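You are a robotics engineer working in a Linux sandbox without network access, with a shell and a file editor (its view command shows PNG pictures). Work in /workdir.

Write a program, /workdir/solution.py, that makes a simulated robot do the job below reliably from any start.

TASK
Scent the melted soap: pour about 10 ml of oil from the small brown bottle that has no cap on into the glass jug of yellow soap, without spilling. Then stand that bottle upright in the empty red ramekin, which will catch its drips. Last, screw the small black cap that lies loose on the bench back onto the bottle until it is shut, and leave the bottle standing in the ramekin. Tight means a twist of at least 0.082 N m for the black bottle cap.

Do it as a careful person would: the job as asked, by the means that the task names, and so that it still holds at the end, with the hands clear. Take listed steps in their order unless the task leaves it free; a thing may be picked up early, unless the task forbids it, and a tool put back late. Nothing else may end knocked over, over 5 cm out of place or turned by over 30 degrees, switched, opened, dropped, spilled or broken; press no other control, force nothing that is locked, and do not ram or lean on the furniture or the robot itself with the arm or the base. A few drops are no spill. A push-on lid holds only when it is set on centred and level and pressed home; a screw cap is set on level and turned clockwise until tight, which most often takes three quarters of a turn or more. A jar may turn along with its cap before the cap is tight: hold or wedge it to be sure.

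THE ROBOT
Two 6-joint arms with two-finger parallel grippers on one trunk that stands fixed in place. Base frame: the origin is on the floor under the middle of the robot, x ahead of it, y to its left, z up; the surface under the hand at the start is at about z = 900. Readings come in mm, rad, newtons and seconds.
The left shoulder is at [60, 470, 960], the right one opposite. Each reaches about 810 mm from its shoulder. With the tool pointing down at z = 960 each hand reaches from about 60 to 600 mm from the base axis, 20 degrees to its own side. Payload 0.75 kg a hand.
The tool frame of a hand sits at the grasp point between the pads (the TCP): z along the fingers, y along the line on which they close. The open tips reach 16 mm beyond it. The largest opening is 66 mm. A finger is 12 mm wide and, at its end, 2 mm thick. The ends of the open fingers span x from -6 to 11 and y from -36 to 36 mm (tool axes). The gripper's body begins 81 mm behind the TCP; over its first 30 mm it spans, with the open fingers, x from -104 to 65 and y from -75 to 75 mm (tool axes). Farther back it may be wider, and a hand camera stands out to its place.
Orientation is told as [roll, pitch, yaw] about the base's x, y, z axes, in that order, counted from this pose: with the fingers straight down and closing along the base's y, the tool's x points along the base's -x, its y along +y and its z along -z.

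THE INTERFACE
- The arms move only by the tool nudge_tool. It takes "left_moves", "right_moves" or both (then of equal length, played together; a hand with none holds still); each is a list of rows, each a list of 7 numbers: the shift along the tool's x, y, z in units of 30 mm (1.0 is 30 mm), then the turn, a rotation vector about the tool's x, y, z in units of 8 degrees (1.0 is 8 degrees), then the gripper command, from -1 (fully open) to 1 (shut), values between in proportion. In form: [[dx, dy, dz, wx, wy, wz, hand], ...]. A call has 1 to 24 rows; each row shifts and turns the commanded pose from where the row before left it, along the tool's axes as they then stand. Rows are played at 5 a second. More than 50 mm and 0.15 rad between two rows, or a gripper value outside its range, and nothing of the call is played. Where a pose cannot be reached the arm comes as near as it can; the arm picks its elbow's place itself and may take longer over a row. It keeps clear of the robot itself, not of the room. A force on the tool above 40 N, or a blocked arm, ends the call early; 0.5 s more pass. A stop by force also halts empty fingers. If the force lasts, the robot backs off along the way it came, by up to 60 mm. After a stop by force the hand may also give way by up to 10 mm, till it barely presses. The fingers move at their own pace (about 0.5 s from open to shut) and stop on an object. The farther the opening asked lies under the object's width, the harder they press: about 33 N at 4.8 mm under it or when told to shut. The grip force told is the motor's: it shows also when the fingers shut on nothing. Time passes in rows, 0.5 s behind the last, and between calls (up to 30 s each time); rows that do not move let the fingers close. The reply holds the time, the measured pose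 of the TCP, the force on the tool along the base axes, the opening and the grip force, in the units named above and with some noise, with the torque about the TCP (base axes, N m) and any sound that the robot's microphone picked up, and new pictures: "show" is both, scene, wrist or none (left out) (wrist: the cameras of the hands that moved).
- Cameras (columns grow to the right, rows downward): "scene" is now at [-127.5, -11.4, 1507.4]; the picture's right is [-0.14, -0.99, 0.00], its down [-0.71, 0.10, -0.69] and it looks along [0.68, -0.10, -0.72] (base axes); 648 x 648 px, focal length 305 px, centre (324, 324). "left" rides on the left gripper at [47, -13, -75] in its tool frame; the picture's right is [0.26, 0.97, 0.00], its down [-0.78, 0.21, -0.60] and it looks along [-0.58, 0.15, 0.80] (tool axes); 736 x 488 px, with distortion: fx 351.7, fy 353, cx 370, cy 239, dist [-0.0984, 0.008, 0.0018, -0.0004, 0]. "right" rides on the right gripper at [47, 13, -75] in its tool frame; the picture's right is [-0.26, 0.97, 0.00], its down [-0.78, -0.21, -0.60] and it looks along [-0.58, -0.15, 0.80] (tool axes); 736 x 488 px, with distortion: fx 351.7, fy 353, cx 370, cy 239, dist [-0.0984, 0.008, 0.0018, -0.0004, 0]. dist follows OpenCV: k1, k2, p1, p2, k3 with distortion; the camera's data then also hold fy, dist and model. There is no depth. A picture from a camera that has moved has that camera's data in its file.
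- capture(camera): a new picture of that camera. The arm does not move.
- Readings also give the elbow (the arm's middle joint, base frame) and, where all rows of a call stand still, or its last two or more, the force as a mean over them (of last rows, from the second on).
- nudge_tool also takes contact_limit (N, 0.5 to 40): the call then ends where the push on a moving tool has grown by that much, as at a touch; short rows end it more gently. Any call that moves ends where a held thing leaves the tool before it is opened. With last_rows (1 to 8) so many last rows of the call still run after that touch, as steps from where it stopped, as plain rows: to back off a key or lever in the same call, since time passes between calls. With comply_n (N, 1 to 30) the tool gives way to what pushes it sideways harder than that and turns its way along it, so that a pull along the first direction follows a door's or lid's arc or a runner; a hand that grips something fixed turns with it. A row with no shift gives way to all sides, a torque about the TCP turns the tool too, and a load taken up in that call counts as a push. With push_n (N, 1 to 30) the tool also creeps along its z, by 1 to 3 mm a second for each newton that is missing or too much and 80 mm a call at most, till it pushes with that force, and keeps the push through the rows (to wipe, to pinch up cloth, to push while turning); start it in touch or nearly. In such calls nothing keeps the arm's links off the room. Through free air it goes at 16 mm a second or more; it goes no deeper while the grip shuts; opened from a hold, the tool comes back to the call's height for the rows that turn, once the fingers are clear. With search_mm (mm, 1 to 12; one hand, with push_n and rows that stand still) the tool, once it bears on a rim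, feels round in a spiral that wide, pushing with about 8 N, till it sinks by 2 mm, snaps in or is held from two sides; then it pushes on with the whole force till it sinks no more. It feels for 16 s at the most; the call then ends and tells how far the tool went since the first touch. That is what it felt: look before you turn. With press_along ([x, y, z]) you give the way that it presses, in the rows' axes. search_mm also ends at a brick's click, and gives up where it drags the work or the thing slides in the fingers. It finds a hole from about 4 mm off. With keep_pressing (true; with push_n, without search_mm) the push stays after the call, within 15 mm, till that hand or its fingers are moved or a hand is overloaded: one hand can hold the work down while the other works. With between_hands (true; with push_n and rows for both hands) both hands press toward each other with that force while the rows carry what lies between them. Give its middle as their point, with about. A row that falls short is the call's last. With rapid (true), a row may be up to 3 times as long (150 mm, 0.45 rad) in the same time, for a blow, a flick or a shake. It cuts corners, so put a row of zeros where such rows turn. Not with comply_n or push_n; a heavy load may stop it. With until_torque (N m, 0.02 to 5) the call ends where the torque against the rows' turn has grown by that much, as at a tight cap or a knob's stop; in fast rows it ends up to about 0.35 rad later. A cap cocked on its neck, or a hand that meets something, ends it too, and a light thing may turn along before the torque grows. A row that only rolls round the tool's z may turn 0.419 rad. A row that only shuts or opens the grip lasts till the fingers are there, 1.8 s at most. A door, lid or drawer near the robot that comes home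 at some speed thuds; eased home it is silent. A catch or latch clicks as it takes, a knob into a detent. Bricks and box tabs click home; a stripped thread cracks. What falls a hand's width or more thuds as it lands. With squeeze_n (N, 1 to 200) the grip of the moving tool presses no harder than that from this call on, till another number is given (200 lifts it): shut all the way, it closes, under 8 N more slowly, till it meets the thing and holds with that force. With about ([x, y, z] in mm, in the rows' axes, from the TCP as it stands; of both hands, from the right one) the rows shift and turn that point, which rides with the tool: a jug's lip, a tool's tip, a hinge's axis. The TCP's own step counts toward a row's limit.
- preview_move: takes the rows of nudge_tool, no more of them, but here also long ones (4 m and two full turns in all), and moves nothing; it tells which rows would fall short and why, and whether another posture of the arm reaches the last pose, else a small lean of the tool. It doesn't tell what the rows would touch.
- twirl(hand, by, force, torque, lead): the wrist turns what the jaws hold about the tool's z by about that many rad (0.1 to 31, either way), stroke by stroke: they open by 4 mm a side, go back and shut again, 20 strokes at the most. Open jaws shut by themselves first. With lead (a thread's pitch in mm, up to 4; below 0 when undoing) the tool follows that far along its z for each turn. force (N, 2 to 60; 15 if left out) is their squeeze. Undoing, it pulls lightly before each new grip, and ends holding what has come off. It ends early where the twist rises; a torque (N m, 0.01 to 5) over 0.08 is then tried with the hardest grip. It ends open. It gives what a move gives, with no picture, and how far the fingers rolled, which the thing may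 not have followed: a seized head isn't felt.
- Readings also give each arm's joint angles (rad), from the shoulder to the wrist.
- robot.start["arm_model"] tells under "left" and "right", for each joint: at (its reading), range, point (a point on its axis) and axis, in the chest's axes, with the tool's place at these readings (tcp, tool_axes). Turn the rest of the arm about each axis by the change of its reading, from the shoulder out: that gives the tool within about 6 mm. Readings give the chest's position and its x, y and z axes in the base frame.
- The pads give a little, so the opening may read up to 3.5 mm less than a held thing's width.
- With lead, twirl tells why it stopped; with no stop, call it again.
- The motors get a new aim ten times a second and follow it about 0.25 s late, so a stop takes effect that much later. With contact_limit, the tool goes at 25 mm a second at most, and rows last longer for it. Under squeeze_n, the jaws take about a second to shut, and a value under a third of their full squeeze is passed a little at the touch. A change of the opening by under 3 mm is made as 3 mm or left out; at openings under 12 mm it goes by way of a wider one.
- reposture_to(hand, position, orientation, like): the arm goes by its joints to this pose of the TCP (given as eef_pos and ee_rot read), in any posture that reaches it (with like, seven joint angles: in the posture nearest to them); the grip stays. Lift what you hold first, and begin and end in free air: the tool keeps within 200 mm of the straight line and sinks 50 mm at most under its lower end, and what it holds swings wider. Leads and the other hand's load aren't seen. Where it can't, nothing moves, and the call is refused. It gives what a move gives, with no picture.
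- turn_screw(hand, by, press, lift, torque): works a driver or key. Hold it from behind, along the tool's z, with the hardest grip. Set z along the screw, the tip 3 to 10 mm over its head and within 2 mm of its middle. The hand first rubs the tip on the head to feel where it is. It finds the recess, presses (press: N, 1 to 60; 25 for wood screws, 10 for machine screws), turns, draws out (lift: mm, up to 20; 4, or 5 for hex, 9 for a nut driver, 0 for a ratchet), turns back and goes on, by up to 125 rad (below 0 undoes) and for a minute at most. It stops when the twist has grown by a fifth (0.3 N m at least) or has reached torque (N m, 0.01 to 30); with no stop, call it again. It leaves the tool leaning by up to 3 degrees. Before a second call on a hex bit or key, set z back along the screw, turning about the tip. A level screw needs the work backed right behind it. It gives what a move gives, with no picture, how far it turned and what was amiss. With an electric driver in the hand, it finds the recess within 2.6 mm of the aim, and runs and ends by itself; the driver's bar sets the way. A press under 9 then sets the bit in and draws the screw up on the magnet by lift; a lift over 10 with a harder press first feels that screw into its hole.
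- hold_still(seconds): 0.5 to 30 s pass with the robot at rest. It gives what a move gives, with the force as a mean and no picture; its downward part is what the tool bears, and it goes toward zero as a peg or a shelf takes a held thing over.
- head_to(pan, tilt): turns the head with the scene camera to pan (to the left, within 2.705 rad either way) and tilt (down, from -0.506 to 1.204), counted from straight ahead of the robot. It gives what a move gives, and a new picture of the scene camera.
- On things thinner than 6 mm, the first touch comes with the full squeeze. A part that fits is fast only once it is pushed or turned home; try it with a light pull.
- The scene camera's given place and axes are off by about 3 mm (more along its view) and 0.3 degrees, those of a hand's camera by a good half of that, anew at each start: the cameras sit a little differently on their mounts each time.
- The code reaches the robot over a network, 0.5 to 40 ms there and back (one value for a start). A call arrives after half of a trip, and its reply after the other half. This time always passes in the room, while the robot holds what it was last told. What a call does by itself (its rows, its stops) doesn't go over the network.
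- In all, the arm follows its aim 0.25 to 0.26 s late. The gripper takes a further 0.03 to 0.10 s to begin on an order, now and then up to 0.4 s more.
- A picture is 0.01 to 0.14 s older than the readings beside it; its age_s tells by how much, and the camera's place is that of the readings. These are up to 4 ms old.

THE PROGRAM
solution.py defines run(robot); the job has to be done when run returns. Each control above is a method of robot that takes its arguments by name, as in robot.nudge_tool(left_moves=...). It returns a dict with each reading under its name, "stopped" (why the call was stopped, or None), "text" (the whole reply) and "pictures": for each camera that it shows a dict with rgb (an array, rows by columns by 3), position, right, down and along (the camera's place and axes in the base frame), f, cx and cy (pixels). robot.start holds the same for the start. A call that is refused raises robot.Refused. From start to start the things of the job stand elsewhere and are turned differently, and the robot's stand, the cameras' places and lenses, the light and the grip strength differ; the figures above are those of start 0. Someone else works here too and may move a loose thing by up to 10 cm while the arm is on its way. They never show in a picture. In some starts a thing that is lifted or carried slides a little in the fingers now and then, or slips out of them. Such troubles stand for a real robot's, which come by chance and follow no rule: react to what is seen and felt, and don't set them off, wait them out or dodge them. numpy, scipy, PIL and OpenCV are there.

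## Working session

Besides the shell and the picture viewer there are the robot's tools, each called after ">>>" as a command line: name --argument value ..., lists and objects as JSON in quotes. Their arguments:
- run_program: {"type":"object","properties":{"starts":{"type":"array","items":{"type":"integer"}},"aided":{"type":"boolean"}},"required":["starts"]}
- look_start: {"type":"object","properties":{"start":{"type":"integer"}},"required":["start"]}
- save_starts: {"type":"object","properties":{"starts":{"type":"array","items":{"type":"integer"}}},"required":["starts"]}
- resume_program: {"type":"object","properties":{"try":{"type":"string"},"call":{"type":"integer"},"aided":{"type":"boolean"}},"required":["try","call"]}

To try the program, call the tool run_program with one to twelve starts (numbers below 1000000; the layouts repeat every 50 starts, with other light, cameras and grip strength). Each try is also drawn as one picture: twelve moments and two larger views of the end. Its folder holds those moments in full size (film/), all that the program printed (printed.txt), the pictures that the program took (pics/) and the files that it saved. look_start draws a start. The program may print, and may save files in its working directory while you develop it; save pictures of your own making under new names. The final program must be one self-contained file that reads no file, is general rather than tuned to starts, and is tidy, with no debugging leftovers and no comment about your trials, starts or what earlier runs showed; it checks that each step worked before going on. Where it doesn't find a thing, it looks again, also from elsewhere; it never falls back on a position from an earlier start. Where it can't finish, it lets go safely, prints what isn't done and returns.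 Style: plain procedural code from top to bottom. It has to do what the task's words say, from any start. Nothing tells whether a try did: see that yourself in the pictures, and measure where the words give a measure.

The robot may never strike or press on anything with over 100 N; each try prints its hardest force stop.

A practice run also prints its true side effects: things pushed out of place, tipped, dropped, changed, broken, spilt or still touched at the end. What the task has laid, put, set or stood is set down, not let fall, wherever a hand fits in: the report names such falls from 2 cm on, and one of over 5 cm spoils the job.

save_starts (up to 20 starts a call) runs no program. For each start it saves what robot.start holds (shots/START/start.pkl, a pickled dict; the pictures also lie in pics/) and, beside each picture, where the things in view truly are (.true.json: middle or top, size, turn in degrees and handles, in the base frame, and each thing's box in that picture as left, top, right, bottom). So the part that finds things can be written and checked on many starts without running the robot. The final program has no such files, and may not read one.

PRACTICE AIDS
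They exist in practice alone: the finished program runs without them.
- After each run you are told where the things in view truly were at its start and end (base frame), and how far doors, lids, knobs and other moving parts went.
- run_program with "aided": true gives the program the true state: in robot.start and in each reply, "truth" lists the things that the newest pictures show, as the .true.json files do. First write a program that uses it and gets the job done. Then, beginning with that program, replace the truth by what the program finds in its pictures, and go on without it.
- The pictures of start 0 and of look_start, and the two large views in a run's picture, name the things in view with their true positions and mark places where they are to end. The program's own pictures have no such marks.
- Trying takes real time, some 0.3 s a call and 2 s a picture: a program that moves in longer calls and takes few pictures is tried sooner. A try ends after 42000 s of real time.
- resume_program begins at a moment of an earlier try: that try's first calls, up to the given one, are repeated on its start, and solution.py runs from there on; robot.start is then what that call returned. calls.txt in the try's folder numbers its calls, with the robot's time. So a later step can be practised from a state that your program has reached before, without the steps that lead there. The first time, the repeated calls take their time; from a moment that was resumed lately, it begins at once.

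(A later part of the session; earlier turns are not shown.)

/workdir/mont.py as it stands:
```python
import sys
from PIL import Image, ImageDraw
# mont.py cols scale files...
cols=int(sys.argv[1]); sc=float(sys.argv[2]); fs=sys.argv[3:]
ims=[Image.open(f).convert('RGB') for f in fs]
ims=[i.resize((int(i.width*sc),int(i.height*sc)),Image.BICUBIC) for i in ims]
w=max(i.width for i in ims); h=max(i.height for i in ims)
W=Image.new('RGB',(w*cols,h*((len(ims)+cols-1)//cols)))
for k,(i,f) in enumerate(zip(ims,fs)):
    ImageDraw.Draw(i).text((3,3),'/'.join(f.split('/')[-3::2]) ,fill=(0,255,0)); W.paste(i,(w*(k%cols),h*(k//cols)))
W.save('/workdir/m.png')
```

```bash
cd /workdir; P=runs/007_start11; cut -c1-180 $P/printed.txt | head -20; python3 mont.py 3 0.75 $P/F004_79.png $P/F006_79.png $P/F012_79.png $P/L016_right.png $P/L020_right.png $P/L022_right.png
```

```text
#1 t=0.8 r m=[ 269.2 -374.3 1216.    -0.3   24.5    0. ] err=[ 0.1  0.   0.  -0.1 -0.   0.2] F=[-0.4, 0.4, -1.8] T=[-0.09, -0.04, -0.06] gap=66.0 gf=0.1 q5=[0.0, 2.105, 0.426]
#2 t=3.1 r m=[ 377.8 -318.9 1034.7   45.4    0.5   -0.1] err=[ 0.1 -0.5  4.7  0.4  0.5 -0.1] F=[0.0, -1.7, 6.8] T=[-0.18, 0.35, 0.0] gap=66.0 gf=0.1 q5=[-0.005, 0.508, 0.014]
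#3 t=4.4 r m=[ 377.6 -318.2  988.8   45.4    0.1   -0.1] err=[-0.1  0.2  3.8  0.4  0.1 -0.1] F=[0.5, -1.6, 7.9] T=[-0.13, 0.37, -0.03] gap=66.0 gf=0.0 q5=[-0.01, 0.328, 0.012]
   fit sc=0.97 fit=0.92 sh=0.92 foot=[ 476.8 -269.4  905.9] d=[-0.2  1.6  5.9] ax=[-0. -0.] tool=[-18.6   1.6 136.9] [-0.711 -0.    -0.703]
#5 t=6.5 r m=[ 423.8 -294.9  959.3   54.5   -0.1    0. ] err=[-3.3 -1.8 -1.6 -0.5 -0.1  0. ] F=[-10.6, -4.9, 2.7] T=[-0.13, 0.34, -0.07] gap=66.0 gf=0.1 q5=[-0.024, -0.068, 0.021]
   fit sc=0.97 fit=0.86 sh=0.86 foot=[ 477.4 -274.4  905.9] d=[ 0.6 -5.   0. ] ax=[-0.4  0.3] tool=[10.3 -4.8 77.5] [-0.812  0.007 -0.584]
level -0.1969414677097907 0.45369187601774913
#7 t=8.0 r m=[ 451.7 -284.9  951.    54.6   -0.5    0. ] err=[-3.4 -0.5 -1.5 -0.4  0.   0. ] F=[-11.5, -4.2, 2.1] T=[-0.07, 0.23, -0.03] gap=66.0 gf=0.0 q5=[-0.017, -0.091, 0.007]
   fit sc=0.99 fit=0.86 sh=0.86 foot=[ 477.4 -274.7  905.2] d=[ 0.  -0.3 -0.7] ax=[-0.9  0.2] tool=[21.4 -1.6 49. ] [-0.808  0.003 -0.59 ]
#9 t=9.4 r m=[ 473.9 -275.4  947.7   54.8   -0.7    0.2] err=[-3.6 -0.  -0.9 -0.2 -0.2  0.2] F=[-11.8, -3.7, 1.6] T=[0.06, -0.06, -0.05] gap=66.0 gf=0.1 q5=[-0.056, -0.094, 0.042]
   fit sc=0.96 fit=0.82 sh=0.82 foot=[ 477.5 -274.3  904.6] d=[ 0.1  0.4 -0.6] ax=[-1.3  0.1] tool=[33.1 -0.2 27.9] [-0.805  0.003 -0.593]
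#11 t=10.9 r m=[ 475.1 -274.9  947.9   54.6   -0.5    0.2] err=[-2.4  0.5 -0.7 -0.4  0.1  0.2] F=[-11.2, -4.7, -0.1] T=[0.19, -0.29, -0.04] gap=30.6 gf=23.0 q5=[-0.052, -0.089, 0.0
   fit sc=0.81 fit=0.91 sh=0.70 foot=[ 477.5 -273.   904.5] d=[-1.   0.8 -0.3] ax=[-1.9 -0.2] tool=[33.6  0.9 27.6] [-0.796  0.006 -0.605]
([476.0, -269.0, 940.0], 'yaw', -157.0, 'tilt', 0, [900.0, 979.0], {})
delta [ 0.5004686  -3.31514248  4.61487141]
#13 t=13.1 r m=[ 476.5 -274.5 1020.1   52.5   -0.4    0.1] err=[ -1.    0.9 -18.5  -2.5   0.2   0.1] F=[1.6, 1.6, -11.2] T=[0.06, -0.33, -0.01] gap=30.6 gf=23.5 q5=[0.021, 0.232, -
#15 t=15.1 r m=[ 428.1 -150.  1025.6   54.5   -0.6   -0.1] err=[-2.5 -3.4 -3.5 -0.5 -0.1 -0.1] F=[-9.1, -8.5, -1.4] T=[-0.24, 0.2, 0.03] gap=30.6 gf=23.1 q5=[-0.012, 0.211, 0.0]
#17 t=16.9 r m=[ 431.5 -147.6  978.1   55.3   -0.7    0.1] err=[ 0.9 -1.   4.   0.3 -0.2  0.1] F=[1.0, -0.4, 6.6] T=[-0.22, 0.33, -0.04] gap=30.6 gf=23.0 q5=[-0.033, 0.028, 0.021]
([431.0, -142.0, 970.0], 'yaw', -141.0, 'tilt', 1, [930.0, 1010.0], {}) ([431.0, -142.0, 923.0], 'yaw', 162.0, 'tilt', 0, [900.0, 946.0], {})
#19 t=19.0 r m=[ 431.1 -146.1  956.1   55.8   -0.6   -0. ] err=[ 0.5  0.5  7.   0.8 -0.  -0. ] F=[0.9, -0.5, 9.1] T=[-0.33, 0.34, 0.07] gap=30.6 gf=23.1 q5=[0.012, -0.061, -0.024]
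```

View /workdir/m.png

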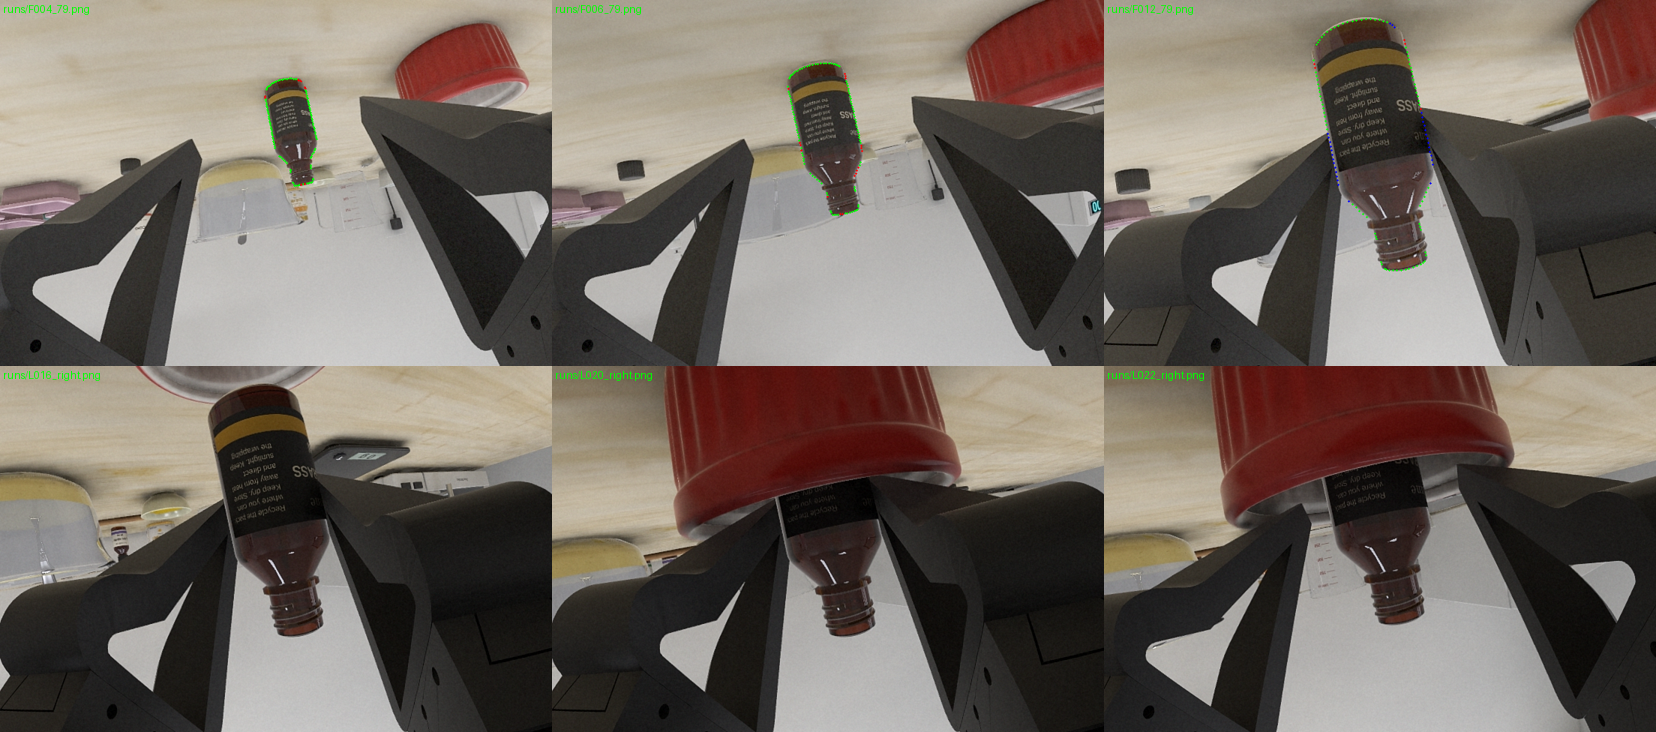

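```bash
cd /workdir && ls -la && ls runs && cat mk.sh && cat dev/vis.py
```

```text
total 2944
drwxr-xr-x  7 agent agent    4096 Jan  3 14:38 .
drwxr-xr-x 22 root  root     4096 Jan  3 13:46 ..
-rw-r--r--  1 agent agent     633 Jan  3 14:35 boost.py
drwxr-xr-x  2 agent agent    4096 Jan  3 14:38 dev
-rw-r--r--  1 agent agent    1223 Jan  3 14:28 kin.py
-rw-r--r--  1 agent agent 1663512 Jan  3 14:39 m.png
-rw-r--r--  1 agent agent 1259434 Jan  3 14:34 m2.png
-rwxr-xr-x  1 agent agent     105 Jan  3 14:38 mk.sh
-rw-r--r--  1 agent agent     556 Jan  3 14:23 mont.py
drwxr-xr-x  2 agent agent    4096 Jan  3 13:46 pics
-rw-r--r--  1 agent agent    1679 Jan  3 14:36 prof.py
-rw-r--r--  1 agent agent     533 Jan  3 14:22 reach.py
-rw-r--r--  1 agent agent    1158 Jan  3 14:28 rect.py
drwxr-xr-x  6 agent agent    4096 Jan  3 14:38 runs
drwxr-xr-x 52 agent agent    4096 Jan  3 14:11 shots
-rw-r--r--  1 agent agent   13354 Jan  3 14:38 solution.py
drwxr-xr-x  3 agent agent    4096 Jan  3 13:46 start0
-rw-r--r--  1 agent agent    1319 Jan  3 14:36 t1.py
-rw-r--r--  1 agent agent     537 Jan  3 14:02 tab.py
-rw-r--r--  1 agent agent     724 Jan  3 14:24 zoom.py
004_start0
005_start0
006_start0
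007_start11
#!/bin/bash
cat /workdir/dev/vis.py /workdir/dev/lib1.py /workdir/dev/$1.py > /workdir/solution.py; date
import numpy as np, cv2
from scipy.spatial.transform import Rotation as Rot
UP=np.array([0,0,1.])
def unit(v): return v/np.linalg.norm(v,axis=-1,keepdims=True)
def cam_axes(cam): return np.array([cam['right'],cam['down'],cam['along']],float)
def project(cam,P):
    q=(np.asarray(P,float)-cam['position'])@cam_axes(cam).T
    z=np.maximum(q[...,2],1.); x=np.clip(q[...,0]/z,-1.7,1.7); y=np.clip(q[...,1]/z,-1.7,1.7)
    if 'dist' in cam:
        k1,k2,p1,p2,k3=cam['dist']; s=x*x+y*y; g=1+s*(k1+s*(k2+s*k3))
        x,y=x*g+2*p1*x*y+p2*(s+2*x*x),y*g+p1*(s+2*y*y)+2*p2*x*y
    return np.stack([cam['f']*x+cam['cx'],cam.get('fy',cam['f'])*y+cam['cy']],-1)
def ray(cam,uv):
    K=np.array([[cam['f'],0,cam['cx']],[0,cam.get('fy',cam['f']),cam['cy']],[0,0,1]])
    n=cv2.undistortPoints(np.asarray(uv,float).reshape(-1,1,2),K,np.asarray(cam.get('dist',np.zeros(5)),float))[:,0]
    return unit(np.c_[n,np.ones(len(n))]@cam_axes(cam)).reshape(np.shape(uv)[:-1]+(3,))
def sample(img,uv,fill=np.nan):
    uv=np.asarray(uv,np.float32); flat=uv.reshape(-1,2)
    pad=(-len(flat))%512; m=np.r_[flat,np.zeros((pad,2),np.float32)].reshape(-1,512,2)
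    o=cv2.remap(img,m,None,cv2.INTER_LINEAR,borderMode=cv2.BORDER_CONSTANT,borderValue=(fill,)*4)
    return o.reshape((-1,)+img.shape[2:])[:len(flat)].reshape(uv.shape[:-1]+img.shape[2:])
def frame(cam,foot,axis):
    d=cam['position']-foot; hc=d@axis; e=d-hc*axis; dist=np.linalg.norm(e); e=e/dist
    return e,np.cross(axis,e),dist,hc
def shape(profile,spans,rims,step):
    h,r=np.array(profile,float).T
    hs=np.concatenate([np.linspace(a,b,int((b-a)/step)+2) for a,b in spans])
    return dict(side=np.c_[hs,np.interp(hs,h,r),(np.interp(hs+.3,h,r)-np.interp(hs-.3,h,r))/.6],rims=rims,step=step,height=h[-1])
BOTTLE=shape([(0,14.5),(2,16.3),(49,16.3),(52.3,15.4),(62.5,7.8),(78.6,7.65)],[(4,48),(54,60.5),(66.5,68.5),(76.5,77.3)],[(1,15,-1),(78.5,7.3,1)],1.5)
CAP=shape([(0,11),(16,11)],[(1.5,14)],[(0,11,-1),(15.8,10.6,1)],1.)
def outline(cam,foot,axis,sh):
    e,s,d,hc=frame(cam,foot,axis)
    h,r,slope=sh['side'].T
    c=(r-slope*(h-hc))/d; ok=np.abs(c)<.8
    h,r,slope,c=h[ok,None],r[ok,None],slope[ok,None],c[ok,None]
    P=[];N=[]
    for sign in (-1,1):
        out=c*e+sign*np.sqrt(1-c*c)*s
        P.append(foot+h*axis+r*out); N.append(unit(out-slope*axis))
    for h,r,end in sh['rims']:
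        a=np.arange(0,2*np.pi,sh['step']/r)[:,None]; out=np.cos(a)*e+np.sin(a)*s
        keep=(np.cos(a[:,0])-r/d)*np.sign((h-hc)*end)>.25
        p=foot+h*axis+r*out[keep]; n=unit(np.cross(np.cross(axis,out[keep]),p-cam['position']))
        P.append(p); N.append(n*np.sign(np.sum(n*(out[keep]+end*axis),1))[:,None])
    return np.concatenate(P),np.concatenate(N)
def finger_mask(cam,p,R,gap):
    m=np.zeros(cam['rgb'].shape[:2],np.uint8)
    for sgn in (-1,1):
        pts=[(x*w,sgn*(gap/2+y),z) for z,w,t0,t1 in ((16.5,6.5,.5,3.5),(-52,29,5,26)) for x in (-1,1) for y in (t0,t1)]
        pts=np.array(pts); pts=np.concatenate([pts[:4]+(pts[4:]-pts[:4])*k for k in np.linspace(0,1,6)])
        cv2.fillConvexPoly(m,cv2.convexHull(project(cam,p+pts@R.T).astype(np.int32)),1)
    return cv2.dilate(m,np.ones((5,5),np.uint8))>0
def darkness(cam,mask=None):
    g=cv2.GaussianBlur(cam['rgb'].astype(np.float32).mean(-1),(0,0),.7)
    f=-g/np.percentile(g,80)
    if mask is not None: f[mask]=np.nan
    return f
def coarse(cam,feat,foot,axis,sh,offsets,gap=1.5,full=.3):
    P,N=outline(cam,foot,axis,sh); k=max(1,len(P)//70); P,N=P[::k],N[::k]
    Q=P+offsets[:,None]
    d=sample(feat,project(cam,Q-gap*N))-sample(feat,project(cam,Q+gap*N))
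    score=np.nansum(np.clip(d/full,-1,1),1)/np.maximum(np.isfinite(d).sum(1),.6*len(P))
    i=np.argmax(score); return foot+offsets[i],score[i]
def refine(cam,feat,foot,axis,sh,sig_pos=(30,30,30),sig_tilt=.07,reach=(3,2,1.5,1,1),least=.1):
    mid0=foot+axis*sh['height']/2; axis0=axis; mid=mid0.copy()
    for w in reach:
        P,N=outline(cam,mid-axis*sh['height']/2,axis,sh)
        px=np.linalg.norm(mid-cam['position'])/cam['f']; w=max(w,2.5*px)
        t=np.arange(-w-2*px,w+2*px,px/2)
        v=sample(feat,project(cam,P[:,None]+t[:,None]*N[:,None]))
        g=v[:,:-6]-v[:,6:]; t=t[3:-3]; seen=np.isfinite(g).all(1); g=np.nan_to_num(g)
        i=np.clip(g.argmax(1),1,len(t)-2); k=np.arange(len(P)); a,b,c=g[k,i-1],g[k,i],g[k,i+1]
        off=t[i]+px/2*np.clip(.5*(a-c)/np.minimum(a-2*b+c,-1e-6),-1,1)
        good=seen&(b>least)
        A=np.c_[N,np.cross(P-mid,N)]; x=np.zeros(6)
        prior=np.r_[1/np.array(sig_pos,float),[1/sig_tilt]*3]; pull=np.r_[mid0-mid,np.cross(axis,axis0)]
        for scale in (w/2,w/4,px):
            wt=good/(1+((off-A@x)/max(scale,px))**2)/(3*px)
            x=np.linalg.lstsq(np.r_[A*wt[:,None],np.diag(prior)],np.r_[off*wt,pull*prior],rcond=None)[0]
        mid=mid+x[:3]; axis=unit(axis+np.cross(x[3:],axis))
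    res=off-A@x; hit=good&(np.abs(res)<max(.5,1.2*px))
    return dict(foot=mid-axis*sh['height']/2,axis=axis,fit=hit.sum()/max(seen.sum(),1),share=hit.mean(),P=P,N=N,res=res,hit=hit,good=good,off=off)
def grid(cam,at,side,depth,step):
    v=unit(at-cam['position']); a=unit(np.cross(v,cam['down'])); b=np.cross(v,a)
    i,j,k=np.meshgrid(np.arange(-side,side+.1,step),np.arange(-side,side+.1,step),np.linspace(-depth,depth,2*int(depth/8)+1))
    return i.reshape(-1,1)*a+j.reshape(-1,1)*b+k.reshape(-1,1)*v
def draw(cam,f,img=None):
    img=(255*(cam['rgb'][...,::-1]/255.)**.7).astype(np.uint8).copy() if img is None else img
    for p,h,g in zip(project(cam,f['P']),f['hit'],f['good']): cv2.circle(img,(int(round(p[0])),int(round(p[1]))),1,(0,255,0) if h else (0,0,255) if g else (255,0,0),-1)
    return img
```

```bash
cd /workdir && cat dev/lib1.py && cat dev/e4.py && cat dev/e3.py && cat tab.py reach.py kin.py prof.py
```

```text
import numpy as np, pickle, cv2
from scipy.spatial.transform import Rotation as Rot
R0=np.diag([-1.,1.,-1.]); UP=np.array([0,0,1.])
SH={'left':np.array([60.,470,960]),'right':np.array([60.,-470,960])}
class S: pass
st=S()
LOG=[]
def note(r,tag=''):
    if 'left_eef_pos' in r: st.last=r
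    if 'truth' in r: st.truth=r['truth']
    LOG.append((tag,{k:v for k,v in r.items() if k!='pictures'},{c:{k:v for k,v in p.items() if k!='rgb'} for c,p in r.get('pictures',{}).items()},{h:st.cmd[h].copy() for h in st.cmd},{h:pose(h) for h in SH}))
    if tag!='start':
        for c,p in r.get('pictures',{}).items(): cv2.imwrite(f'L{len(LOG)-1:03d}_{c}.png',p['rgb'][...,::-1])
    return r
def save(): pickle.dump(LOG,open('log.pkl','wb'))
def pose(h,r=None):
    r=r or st.last
    return np.array(r[h+'_eef_pos'],float),Rot.from_euler('xyz',r[h+'_ee_rot']).as_matrix()@R0
def bearing(h,p): 
    d=np.array(p[:2])-SH[h][:2]; return np.degrees(np.arctan2(d[1],d[0]))
def axes(h,c):
    return Rot.from_euler('ZYX',[bearing(h,c),-c[3],c[5]],degrees=True).as_matrix()@R0@Rot.from_euler('z',c[4],degrees=True).as_matrix()
def params(h,p,R):
    M=Rot.from_euler('z',-bearing(h,p),degrees=True).as_matrix()@R@R0
    a,b,c=Rot.from_matrix(M).as_euler('YXZ',degrees=True)
    return np.r_[p,-a,-c,b]
def meas(h): return params(h,*pose(h))
def init(robot):
    st.robot=robot; st.last=robot.start
    st.cmd={h:meas(h) for h in SH}; st.grip={h:1-2*min(66,robot.start[h+'_finger_gap'])/66 for h in SH}
    for h in SH:
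        if robot.start[h+'_finger_gap']>64: st.grip[h]=-1
        if robot.start[h+'_grip_force']>5: st.grip[h]=1
    note(robot.start,'start')
def polar(h,c):
    return np.r_[bearing(h,c),np.linalg.norm(c[:2]-SH[h][:2]),c[2:]]
def unpolar(h,k):
    a=np.radians(k[0]); return np.r_[SH[h][:2]+k[1]*np.array([np.cos(a),np.sin(a)]),k[2:]]
def rows_to(h,c,step=30,turn=7):
    c0=st.cmd[h]; k0,k1=polar(h,c0),polar(h,c)
    d=k1-k0
    n=max(1,int(np.ceil(max(np.linalg.norm([np.radians(d[0])*max(k0[1],k1[1]),d[1],d[2]])/step,(abs(d[0])+np.linalg.norm(d[3:]))/turn))))
    rows=[]
    for i in range(1,n+1):
        c1=unpolar(h,k0+d*i/n); Ra=axes(h,c0)
        rows.append([float(x) for x in np.r_[Ra.T@(c1[:3]-c0[:3])/30,Rot.from_matrix(Ra.T@axes(h,c1)).as_rotvec(degrees=True)/8,st.grip[h]]]); c0=c1
    st.cmd[h]=c0
    return rows
def play(h,rows,show=None,**kw):
    for i in range(0,len(rows),24):
        k=dict(kw)
        if show and i+24>=len(rows): k['show']=show
        r=note(st.robot.nudge_tool(**{h+'_moves':rows[i:i+24]},**k),'go')
        ex=[x for x in r['text'].split('\n') if not x.startswith(('left_','right_','chest','head','clock','left joints','right joints','stops so'))]
        if ex: print('   !',ex)
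        if r['stopped'] or 'out of reach' in r['text']:
            st.cmd[h]=meas(h); break
    rep(h); return r
def go(h,p=None,tilt=None,roll=None,lean=None,show=None,step=30,turn=7,rest=1,**kw):
    c=st.cmd[h].copy()
    if p is not None: c[:3]=p
    for i,v in ((3,tilt),(4,roll),(5,lean)):
        if v is not None: c[i]=v
    return play(h,rows_to(h,c,step,turn)+[[0,0,0,0,0,0,st.grip[h]]]*rest,show,**kw)
def rep(h):
    m=meas(h); r=st.last
    print(f"#{len(LOG)-1} t={r['clock']:.1f} {h[0]} m={m.round(1)} err={(m-st.cmd[h]).round(1)} F={r[h+'_force']} T={r[h+'_wrist_torque']} gap={r[h+'_finger_gap']} gf={r[h+'_grip_force']} q5={r[h+'_joint angles'][4:]}")
def settle(h,p,n=2,show=None,tol=1.):
    for i in range(n):
        e=p-meas(h)[:3]
        if np.linalg.norm(e)<tol: break
        r=go(h,st.cmd[h][:3]+e)
    if show: cap(h)
def grip(h,g,n=3,show=None,**kw):
    st.grip[h]=g
    return play(h,[[0,0,0,0,0,0,g]]*n,show,**kw)
def cap(c): return note(st.robot.capture(camera=c),'cap '+c)
def truth(name):
    for t in st.truth:
        if name in t['name']: return t
def tr(name):
    t=truth(name); return t and (t['centre'],'yaw',t['yaw'],'tilt',t['tilt'],t['foot_top_z'],{k:v for k,v in t.items() if k not in('name','centre','yaw','tilt','foot_top_z','size','box')})
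np.set_printoptions(suppress=True,linewidth=200)

def look(h):
    cam=cap(h)['pictures'][h]; p,R=pose(h); cam['mask']=finger_mask(cam,p,R,st.last[h+'_finger_gap']); return cam
def locate(h,sh,foot,axis=UP,side=10,depth=10,cam=None,**kw):
    cam=cam or look(h); feat=darkness(cam,cam['mask']); p,R=pose(h)
    f0,sc=coarse(cam,feat,foot,axis,sh,grid(cam,foot+axis*sh['height']/2,side,depth,2))
    f=refine(cam,feat,f0,axis,sh,**kw); f['cam']=cam
    print(f"   fit sc={sc:.2f} fit={f['fit']:.2f} sh={f['share']:.2f} foot={f['foot'].round(1)} d={(f['foot']-foot).round(1)} ax={np.degrees(f['axis'][:2]).round(1)} tool={(R.T@(f['foot']-p)).round(1)} {(R.T@f['axis']).round(3)}")
    cv2.imwrite(f'F{len(LOG)-1:03d}_{sh["height"]:.0f}.png',draw(cam,f))
    return f
def out(h,p):
    return unit(np.r_[p[:2]-SH[h][:2],0])
def shift(h,d,**kw): return go(h,st.cmd[h][:3]+d,**kw)
def opening(mm): return 1-2*mm/66
def level(h,up,tilt):
    m=meas(h); o=out(h,m); s=np.cross(UP,o)
    return np.degrees(up@o),np.degrees(up@s)
def take_bottle(h,foot,tilt=55):
    o=out(h,foot); grip(h,-1,1)
    go(h,foot-o*110+UP*130,45,0,0); go(h,foot-o*110+UP*85,rest=2)
    f=locate(h,BOTTLE,foot,side=36,depth=32); b=f['foot']
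    go(h,b-o*55+UP*55,tilt,rest=2); f=locate(h,BOTTLE,b,side=14,depth=16); b=f['foot']
    a,s=level(h,f['axis'],tilt); print('level',a,s)
    roll=s/np.sin(np.radians(tilt))*-1
    tgt=lambda f: f['foot']+f['axis']*42-o*3
    go(h,st.cmd[h][:3]+tgt(f)-o*25+UP*3-meas(h)[:3],roll=roll,step=15); f=locate(h,BOTTLE,b,side=8,depth=8)
    shift(h,tgt(f)-meas(h)[:3],step=12); settle(h,tgt(f),1,tol=2); f=locate(h,BOTTLE,f['foot'],side=6,depth=8)
    p,R=pose(h); off=R.T@(f['foot']-p); ax=R.T@f['axis']; delta=f['foot']-foot
    grip(h,1,3); p,R=pose(h)
    f=locate(h,BOTTLE,p+R@off,R@ax,side=4,depth=4); print(tr('oil bottle'))
    return delta,R.T@(f['foot']-p),R.T@f['axis']
def take_cap(h,foot,tilt=0,lean=0):
    grip(h,opening(50),1)
    go(h,foot+UP*110,tilt,0,lean); go(h,foot+UP*75,rest=2)
    f=locate(h,CAP,foot,side=40,depth=24); print(tr('black bottle cap'))
    tgt=lambda f: f['foot']+UP*19.5
    shift(h,tgt(f)+UP*22-meas(h)[:3],step=15);  f=locate(h,CAP,f['foot'],side=8,depth=8)
    shift(h,tgt(f)+UP*6-meas(h)[:3],step=10);  f=locate(h,CAP,f['foot'],side=6,depth=8)
    settle(h,tgt(f),2); f=locate(h,CAP,f['foot'],side=6,depth=8)
    p,R=pose(h); off=R.T@(f['foot']-p); ax=R.T@f['axis']
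    grip(h,1,3,squeeze_n=15); shift(h,UP*40,step=15); p,R=pose(h)
    f=locate(h,CAP,p+R@off,R@ax,side=4,depth=4); print(tr('black bottle cap'))
    return f
def run(robot):
    init(robot); h='right'
    b=np.array(truth('oil bottle')['centre']); b[2]=900
    delta,off,ax=take_bottle(h,b)
    print('delta',delta)
    shift(h,UP*90,step=15); cap('scene'); r=np.array(truth('ramekin')['centre']); r[2]=911
    p,R=pose(h)
    go(h,r+delta-R@off+UP*70,rest=2); look(h)
    shift(h,-UP*55,step=12); print(tr('oil bottle'),tr('ramekin')); look(h)
    shift(h,-UP*25,step=4,contact_limit=6); look(h); print(tr('oil bottle'))
    grip(h,-1); look(h); print(tr('oil bottle'))
    p,R=pose(h); shift(h,-R[:,2]*70+UP*20,step=15); 
    shift(h,UP*70); cap('scene')
    bt=np.array(truth('oil bottle')['centre']); bt[2]=911
    c=np.array([t for t in st.truth if 'black bottle cap' in t['name'] and t['centre'][2]<920][0]['centre']); c[2]=900
    print(bt,c)
    go(h,bt+UP*140,0,0,0,rest=2); look(h)
    f=locate(h,BOTTLE,bt,side=36,depth=24)
    shift(h,f['foot']+f['axis']*115-meas(h)[:3]); f=locate(h,BOTTLE,f['foot'])
    shift(h,UP*30)
    take_cap(h,c)
    go(h,bt+UP*140)
    shift(h,f['foot']+f['axis']*115-meas(h)[:3]); f=locate(h,BOTTLE,f['foot'])
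    save()
def run(robot):
    init(robot)
    b=np.array(truth('oil bottle')['centre']); b[2]=900; j=np.array([647,-56,1009.])
    h='right'
    p=b+[0,0,44]
    go(h,p+[0,0,120],50,0,0,show='wrist')
    go(h,p+[0,0,50]); settle(h,p+[0,0,50],1,show=1)
    go(h,p,step=15); settle(h,p,2,show=1)
    grip(h,1,4,show='wrist')
    go(h,p+[0,0,150],show='wrist')
    print(tr('oil bottle'))
    u=np.array([-np.cos(np.radians(40)),0,-np.sin(np.radians(40))])
    mouth=j+[-22,0,40]
    go('left',[500,70,1060],54,0,0,show='wrist')
    for roll in [0,30,50,65,75]+list(range(80,125,3))+[90,60,0]:
        c=np.r_[mouth,70,roll,0]
        lift=max(0,(70-roll)*.9)
        go(h,mouth+[0,0,lift]-axes(h,c)@u*35,70,roll,0,show='wrist')
        print(roll,np.degrees(np.arccos((pose(h)[1]@u)[2])).round(1),tr('oil bottle'),tr('jug'))
        if roll>=75: cap('left')
    cap('scene')
    save()
import json,pickle,sys,glob,os
for s in sorted(int(os.path.basename(d)) for d in glob.glob('shots/*')):
    t=json.load(open(f'shots/{s}/pics/000_scene.true.json'))['things']
    st=pickle.load(open(f'shots/{s}/start.pkl','rb'))
    print(s, st['head pan, tilt'], st['left_eef_pos'], st['pictures']['scene']['f'],st['pictures']['left']['f'])
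    for th in t:
        if any(k in th['name'] for k in ['bottle','jug','ramekin']):
            print('    ',th['name'],th['centre'],th['size'],th['yaw'],th['foot_top_z'],th.get('handles',''))
import json,numpy as np
L=np.array([60,470]);R=np.array([60,-470])
for s in range(50):
    d={}
    for c in ['scene','left','right']:
        for th in json.load(open(f'shots/{s}/pics/000_{c}.true.json'))['things']:
            d[th['name']]=th
    o=f'{s:2d} '
    for n,k in [('lemongrass oil bottle','bot'),('glass measuring jug','jug'),('ramekin','ram'),('black bottle cap','cap')]:
        if n in d:
            p=np.array(d[n]['centre'][:2]); o+=f'| {k} L{np.linalg.norm(p-L):4.0f} R{np.linalg.norm(p-R):4.0f} '
    print(o)
import pickle,numpy as np
from scipy.spatial.transform import Rotation as Rot
R0=np.diag([-1.,1,-1])
def fk(m,q,chest=np.array([0,0,960.])):
    R=np.eye(3);t=np.zeros(3);J=[]
    for a,p,q0,qi in zip(m['axis'],m['point'],m['at'],q):
        a=np.array(a);p=np.array(p)
        J.append((R@a,R@p+t))
        n=np.linalg.norm(a)
        if n==0: continue
        Ri=Rot.from_rotvec(a/n*(qi-q0)).as_matrix()
        t=t+R@(p-Ri@p);R=R@Ri
    p=R@m['tcp']+t
    return p+chest,R@np.array(m['tool_axes']).T,np.array([np.r_[np.cross(a,p-o),a] for a,o in J]).T
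if __name__=='__main__':
  for run in ['004_start0','005_start0']:
    L=pickle.load(open(f'runs/{run}/log.pkl','rb')); M=L[0][1]['arm_model']
    for l in L[:16 if run[2]=='4' else 6]:
        for h in ['right','left']:
            r=l[1];q=np.array(r[h+'_joint angles']);p,R,J=fk(M[h],q)
            pm=np.array(r[h+'_eef_pos']);Rm=Rot.from_euler('xyz',r[h+'_ee_rot']).as_matrix()@R0
            pc,Rc=l[3][h]
            e=np.r_[pc-pm,Rot.from_matrix(Rc@Rm.T).as_rotvec()]
            dq=np.linalg.lstsq(J,e,rcond=None)[0]
            if np.abs(e[:3]).max()>.5: print(h,(p-pm).round(1),np.degrees(Rot.from_matrix(R@Rm.T).as_rotvec()).round(2),q,(dq*1000).round(0))
import sys,pickle; sys.path.insert(0,'dev')
from vis import *
from scipy.optimize import least_squares
def load(run,i,c):
    L=pickle.load(open(f'runs/{run}/log.pkl','rb')); cam=dict(L[i][2][c]); cam['rgb']=cv2.imread(f'runs/{run}/L{i:03d}_{c}.png')[...,::-1].copy(); return cam,L[i]
if __name__=='__main__':
    cam,l=load('006_start0',8,'right')
    g=np.log(cam['rgb'].astype(np.float32).mean(-1)+10)
    # body edges by rows
    pts=[]
    lin=cam['rgb'].astype(np.float32).mean(-1)
    for v in range(50,185,6):
        row=lin[v,150:420]; t=(np.median(row[:20])+40)/2
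        k=np.where(row<t)[0]; a=k[0]; pts.append((150+a-(t-row[a])/(row[a-1]-row[a]),v,-1))
        if v<135:
            b=k[k<220][-1]; pts.append((150+b+(t-row[b])/(row[b+1]-row[b]),v,1))
    pts=np.array(pts); rays=ray(cam,pts[:,:2])
    sg=np.sign(np.cross(rays[0],UP)@np.array(cam["right"]))*-1
    def ax(x): return unit(np.array([x[2],x[3],1.]))
    def res(x):
        a=ax(x); n=unit(np.cross(rays,a)); return np.r_[sg*pts[:,2]*(n@(np.r_[x[:2],940]-cam["position"]))-16.4,x[2:]*0.05]
    x=least_squares(res,[419,-6,0,0]).x; print(x,np.degrees(x[2:]),res(x).std())
    a=ax(x); c=np.r_[x[:2],940]; e,s,dist,hc=frame(cam,c,a); print(dist,hc)
    H,Y=np.meshgrid(np.arange(50,-50,-.1),np.arange(-25,25,.1),indexing='ij')
    o=sample(cam['rgb'],project(cam,c+H[...,None]*a+Y[...,None]*s),0)
    o=(255*(o/255.)**.6).astype(np.uint8)
    for hh in range(-50,50,5): cv2.line(o,(0,(50-hh)*10),(500,(50-hh)*10),(0,255,0),1); cv2.putText(o,str(hh),(0,(50-hh)*10),0,.4,(0,0,255))
    for y in range(-25,25,5): cv2.line(o,((y+25)*10,0),((y+25)*10,1000),(0,255,0),1)
    cv2.imwrite('m.png',o[...,::-1])
```

View /workdir/start0/pics/000_scene.png

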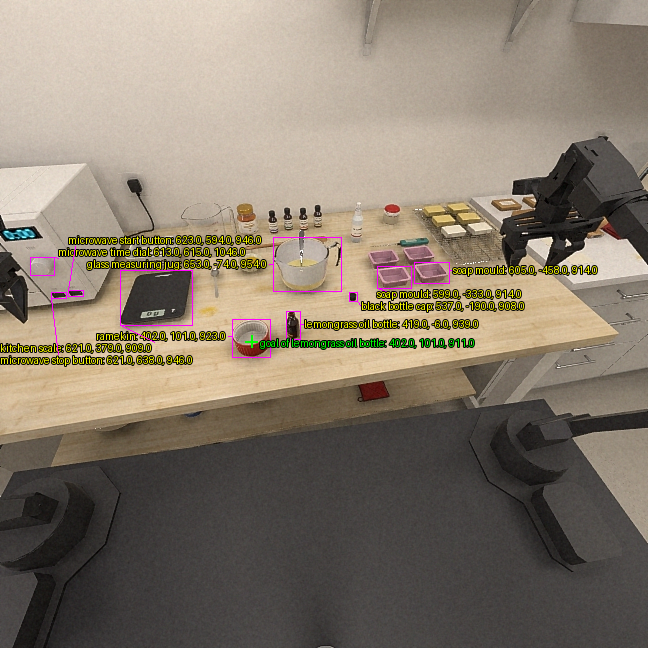

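```bash
cd /workdir && python reach.py && ls runs/007_start11 | head -80 && cat shots/11/pics/000_scene.true.json | head -c 3000
```

```text
 0 | bot L 596 R 587 | jug L 805 R 713 | ram L 503 R 666 | cap L 814 R 553 
 1 | bot L 665 R 432 | jug L 843 R 677 | ram L 555 R 677 | cap L 862 R 521 
 2 | bot L 694 R 529 | jug L 888 R 699 | ram L 568 R 694 | cap L 908 R 547 
 3 | bot L 733 R 529 | jug L 875 R 689 | ram L 509 R 679 | cap L 873 R 529 
 4 | bot L 712 R 434 | jug L 856 R 670 | ram L 688 R 584 | cap L 853 R 508 
 5 | bot L 704 R 515 | jug L 800 R 675 | ram L 451 R 712 | cap L 806 R 512 
 6 | bot L 737 R 583 | jug L 875 R 707 | ram L 608 R 751 | cap L 895 R 555 
 7 | bot L 747 R 544 | jug L 866 R 666 | ram L 476 R 690 | cap L 876 R 508 
 8 | bot L 720 R 478 | jug L 797 R 708 | ram L 527 R 834 | cap L 802 R 546 
 9 | bot L 749 R 549 | jug L 910 R 709 | ram L 672 R 699 | cap L 934 R 563 
10 | bot L 610 R 557 | jug L 774 R 713 | ram L 482 R 634 | cap L 784 R 552 
11 | bot L 850 R 462 | jug L1022 R 691 | ram L 716 R 495 
12 | bot L 500 R 719 | jug L 719 R 850 | ram L 421 R 849 
13 | bot L 689 R 507 | jug L 899 R 725 | ram L 528 R 658 | cap L 918 R 576 
14 | bot L 664 R 578 | jug L 761 R 713 | ram L 488 R 654 
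15 | bot L 683 R 495 | jug L 887 R 685 | ram L 535 R 738 | cap L 883 R 524 
16 | bot L 597 R 523 | jug L 843 R 679 | ram L 466 R 658 | cap L 851 R 519 
17 | bot L 741 R 551 | jug L 839 R 713 | ram L 486 R 780 | cap L 825 R 550 
18 | bot L 725 R 614 | jug L 916 R 652 | ram L 629 R 579 | cap L 917 R 494 
19 | bot L 595 R 612 | jug L 831 R 682 | ram L 509 R 762 | cap L 829 R 519 
20 | bot L 630 R 473 | jug L 795 R 705 | ram L 475 R 686 | cap L 796 R 543 
21 | bot L 747 R 458 | jug L 886 R 707 | ram L 516 R 693 | cap L 879 R 546 
22 | bot L 680 R 589 | jug L 826 R 711 | ram L 584 R 771 | cap L 819 R 548 
23 | bot L 550 R 584 | jug L 830 R 709 | ram L 606 R 788 | cap L 820 R 546 
24 | bot L 682 R 489 | jug L 903 R 678 | ram L 637 R 600 | cap L 903 R 520 
25 | bot L 772 R 485 | jug L 863 R 703 | ram L 533 R 715 | cap L 867 R 544 
26 | bot L 652 R 450 | jug L 862 R 661 | ram L 527 R 707 | cap L 883 R 507 
27 | bot L 836 R 486 | jug L 897 R 720 | ram L 613 R 650 
28 | bot L 719 R 481 | jug L 876 R 718 | ram L 589 R 642 | cap L 861 R 556 
29 | bot L 704 R 599 | jug L 886 R 701 | ram L 510 R 726 | cap L 908 R 551 
30 | bot L 673 R 436 | jug L 821 R 703 | ram L 435 R 717 | cap L 828 R 542 
31 | bot L 838 R 507 | jug L 940 R 669 | ram L 613 R 663 | cap L 945 R 515 
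32 | bot L 592 R 648 | jug L 729 R 804 | ram L 510 R 877 
33 | bot L 786 R 609 | jug L 926 R 721 | ram L 630 R 640 
34 | bot L 558 R 561 | jug L 775 R 714 | ram L 405 R 821 
35 | bot L 594 R 601 | jug L 793 R 710 | ram L 540 R 793 | cap L 798 R 549 
36 | bot L 608 R 652 | jug L 804 R 680 | ram L 447 R 672 | cap L 809 R 519 
37 | bot L 601 R 528 | jug L 832 R 705 | ram L 545 R 661 | cap L 842 R 547 
38 | bot L 577 R 730 | jug L 737 R 882 | ram L 423 R 862 
39 | bot L 874 R 533 | jug L 886 R 724 | ram L 547 R 687 
40 | bot L 521 R 610 | jug L 789 R 714 | ram L 480 R 739 | cap L 796 R 552 
41 | bot L 522 R 585 | jug L 785 R 708 | ram L 412 R 777 | cap L 796 R 548 
42 | bot L 540 R 666 | jug L 767 R 703 | ram L 588 R 785 | cap L 770 R 540 
43 | bot L 690 R 443 | jug L 959 R 638 | ram L 766 R 679 | cap L 969 R 487 
44 | bot L 712 R 476 | jug L 905 R 695 | ram L 635 R 736 | cap L 929 R 547 
45 | bot L 582 R 559 | jug L 770 R 702 | ram L 428 R 801 | cap L 777 R 540 
46 | bot L 667 R 565 | jug L 801 R 715 | ram L 544 R 632 | cap L 789 R 551 
47 | bot L 532 R 717 | jug L 682 R 856 | ram L 393 R 832 | cap L 639 R 693 
48 | bot L 751 R 418 | jug L 846 R 696 | ram L 543 R 693 | cap L 857 R 538 
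49 | bot L 811 R 468 | jug L 951 R 708 | ram L 702 R 554 | cap L 976 R 566 
F004_79.png
F006_79.png
F008_79.png
F010_79.png
F012_79.png
L004_right.png
L006_right.png
L008_right.png
L010_right.png
L012_right.png
L014_scene.png
L016_right.png
L018_right.png
L020_right.png
L022_right.png
L025_scene.png
calls.txt
film
film.png
pics
printed.txt
solution.py
{"time_s": 0.0, "things": [{"name": "lemongrass oil bottle", "centre": [477.0, -271.0, 939.0], "size": [33.0, 33.0, 79.0], "yaw": -158.0, "tilt": 0, "foot_top_z": [900.0, 979.0], "box": [370, 333, 382, 358]}, {"name": "glass measuring jug", "centre": [730.0, -302.0, 954.0], "size": [220.0, 159.0, 109.0], "yaw": 112.0, "tilt": 0, "foot_top_z": [900.0, 1009.0], "handles": [[768.0, -398.0, 966.0]], "box": [338, 273, 390, 317]}, {"name": "ramekin", "centre": [431.0, -142.0, 923.0], "size": [90.0, 88.0, 46.0], "yaw": 162.0, "tilt": 0, "foot_top_z": [900.0, 946.0], "box": [321, 348, 353, 381]}, {"name": "microwave time dial", "centre": [656.0, 384.0, 1046.0], "handles": [[653.0, 384.0, 1046.0]], "moves": "turns", "axis": [1.0, 0.1, 0.0], "pivot": [667.0, 385.0, 1046.0], "now": 0.0, "shut_open": [0.0, 330.0], "box": [140, 295, 157, 310]}, {"name": "microwave door", "centre": [659.0, 615.0, 1041.0], "handles": [[621.0, 466.0, 1041.0]], "moves": "turns", "axis": [0.0, 0.0, -1.0], "pivot": [629.0, 785.0, 1035.0], "now": 0.0, "shut_open": [0.0, 100.0], "box": [0, 261, 145, 354]}, {"name": "microwave stop button", "centre": [663.0, 407.0, 946.0], "handles": [[661.0, 407.0, 946.0]], "moves": "slides", "axis": [1.0, 0.1, 0.0], "now": -0.0, "shut_open": [0.0, 2.0], "box": [147, 325, 159, 331]}, {"name": "microwave start button", "centre": [667.0, 363.0, 946.0], "handles": [[665.0, 363.0, 946.0]], "moves": "slides", "axis": [1.0, 0.1, 0.0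], "now": -0.0, "shut_open": [0.0, 2.0], "box": [162, 323, 174, 329]}]}
```

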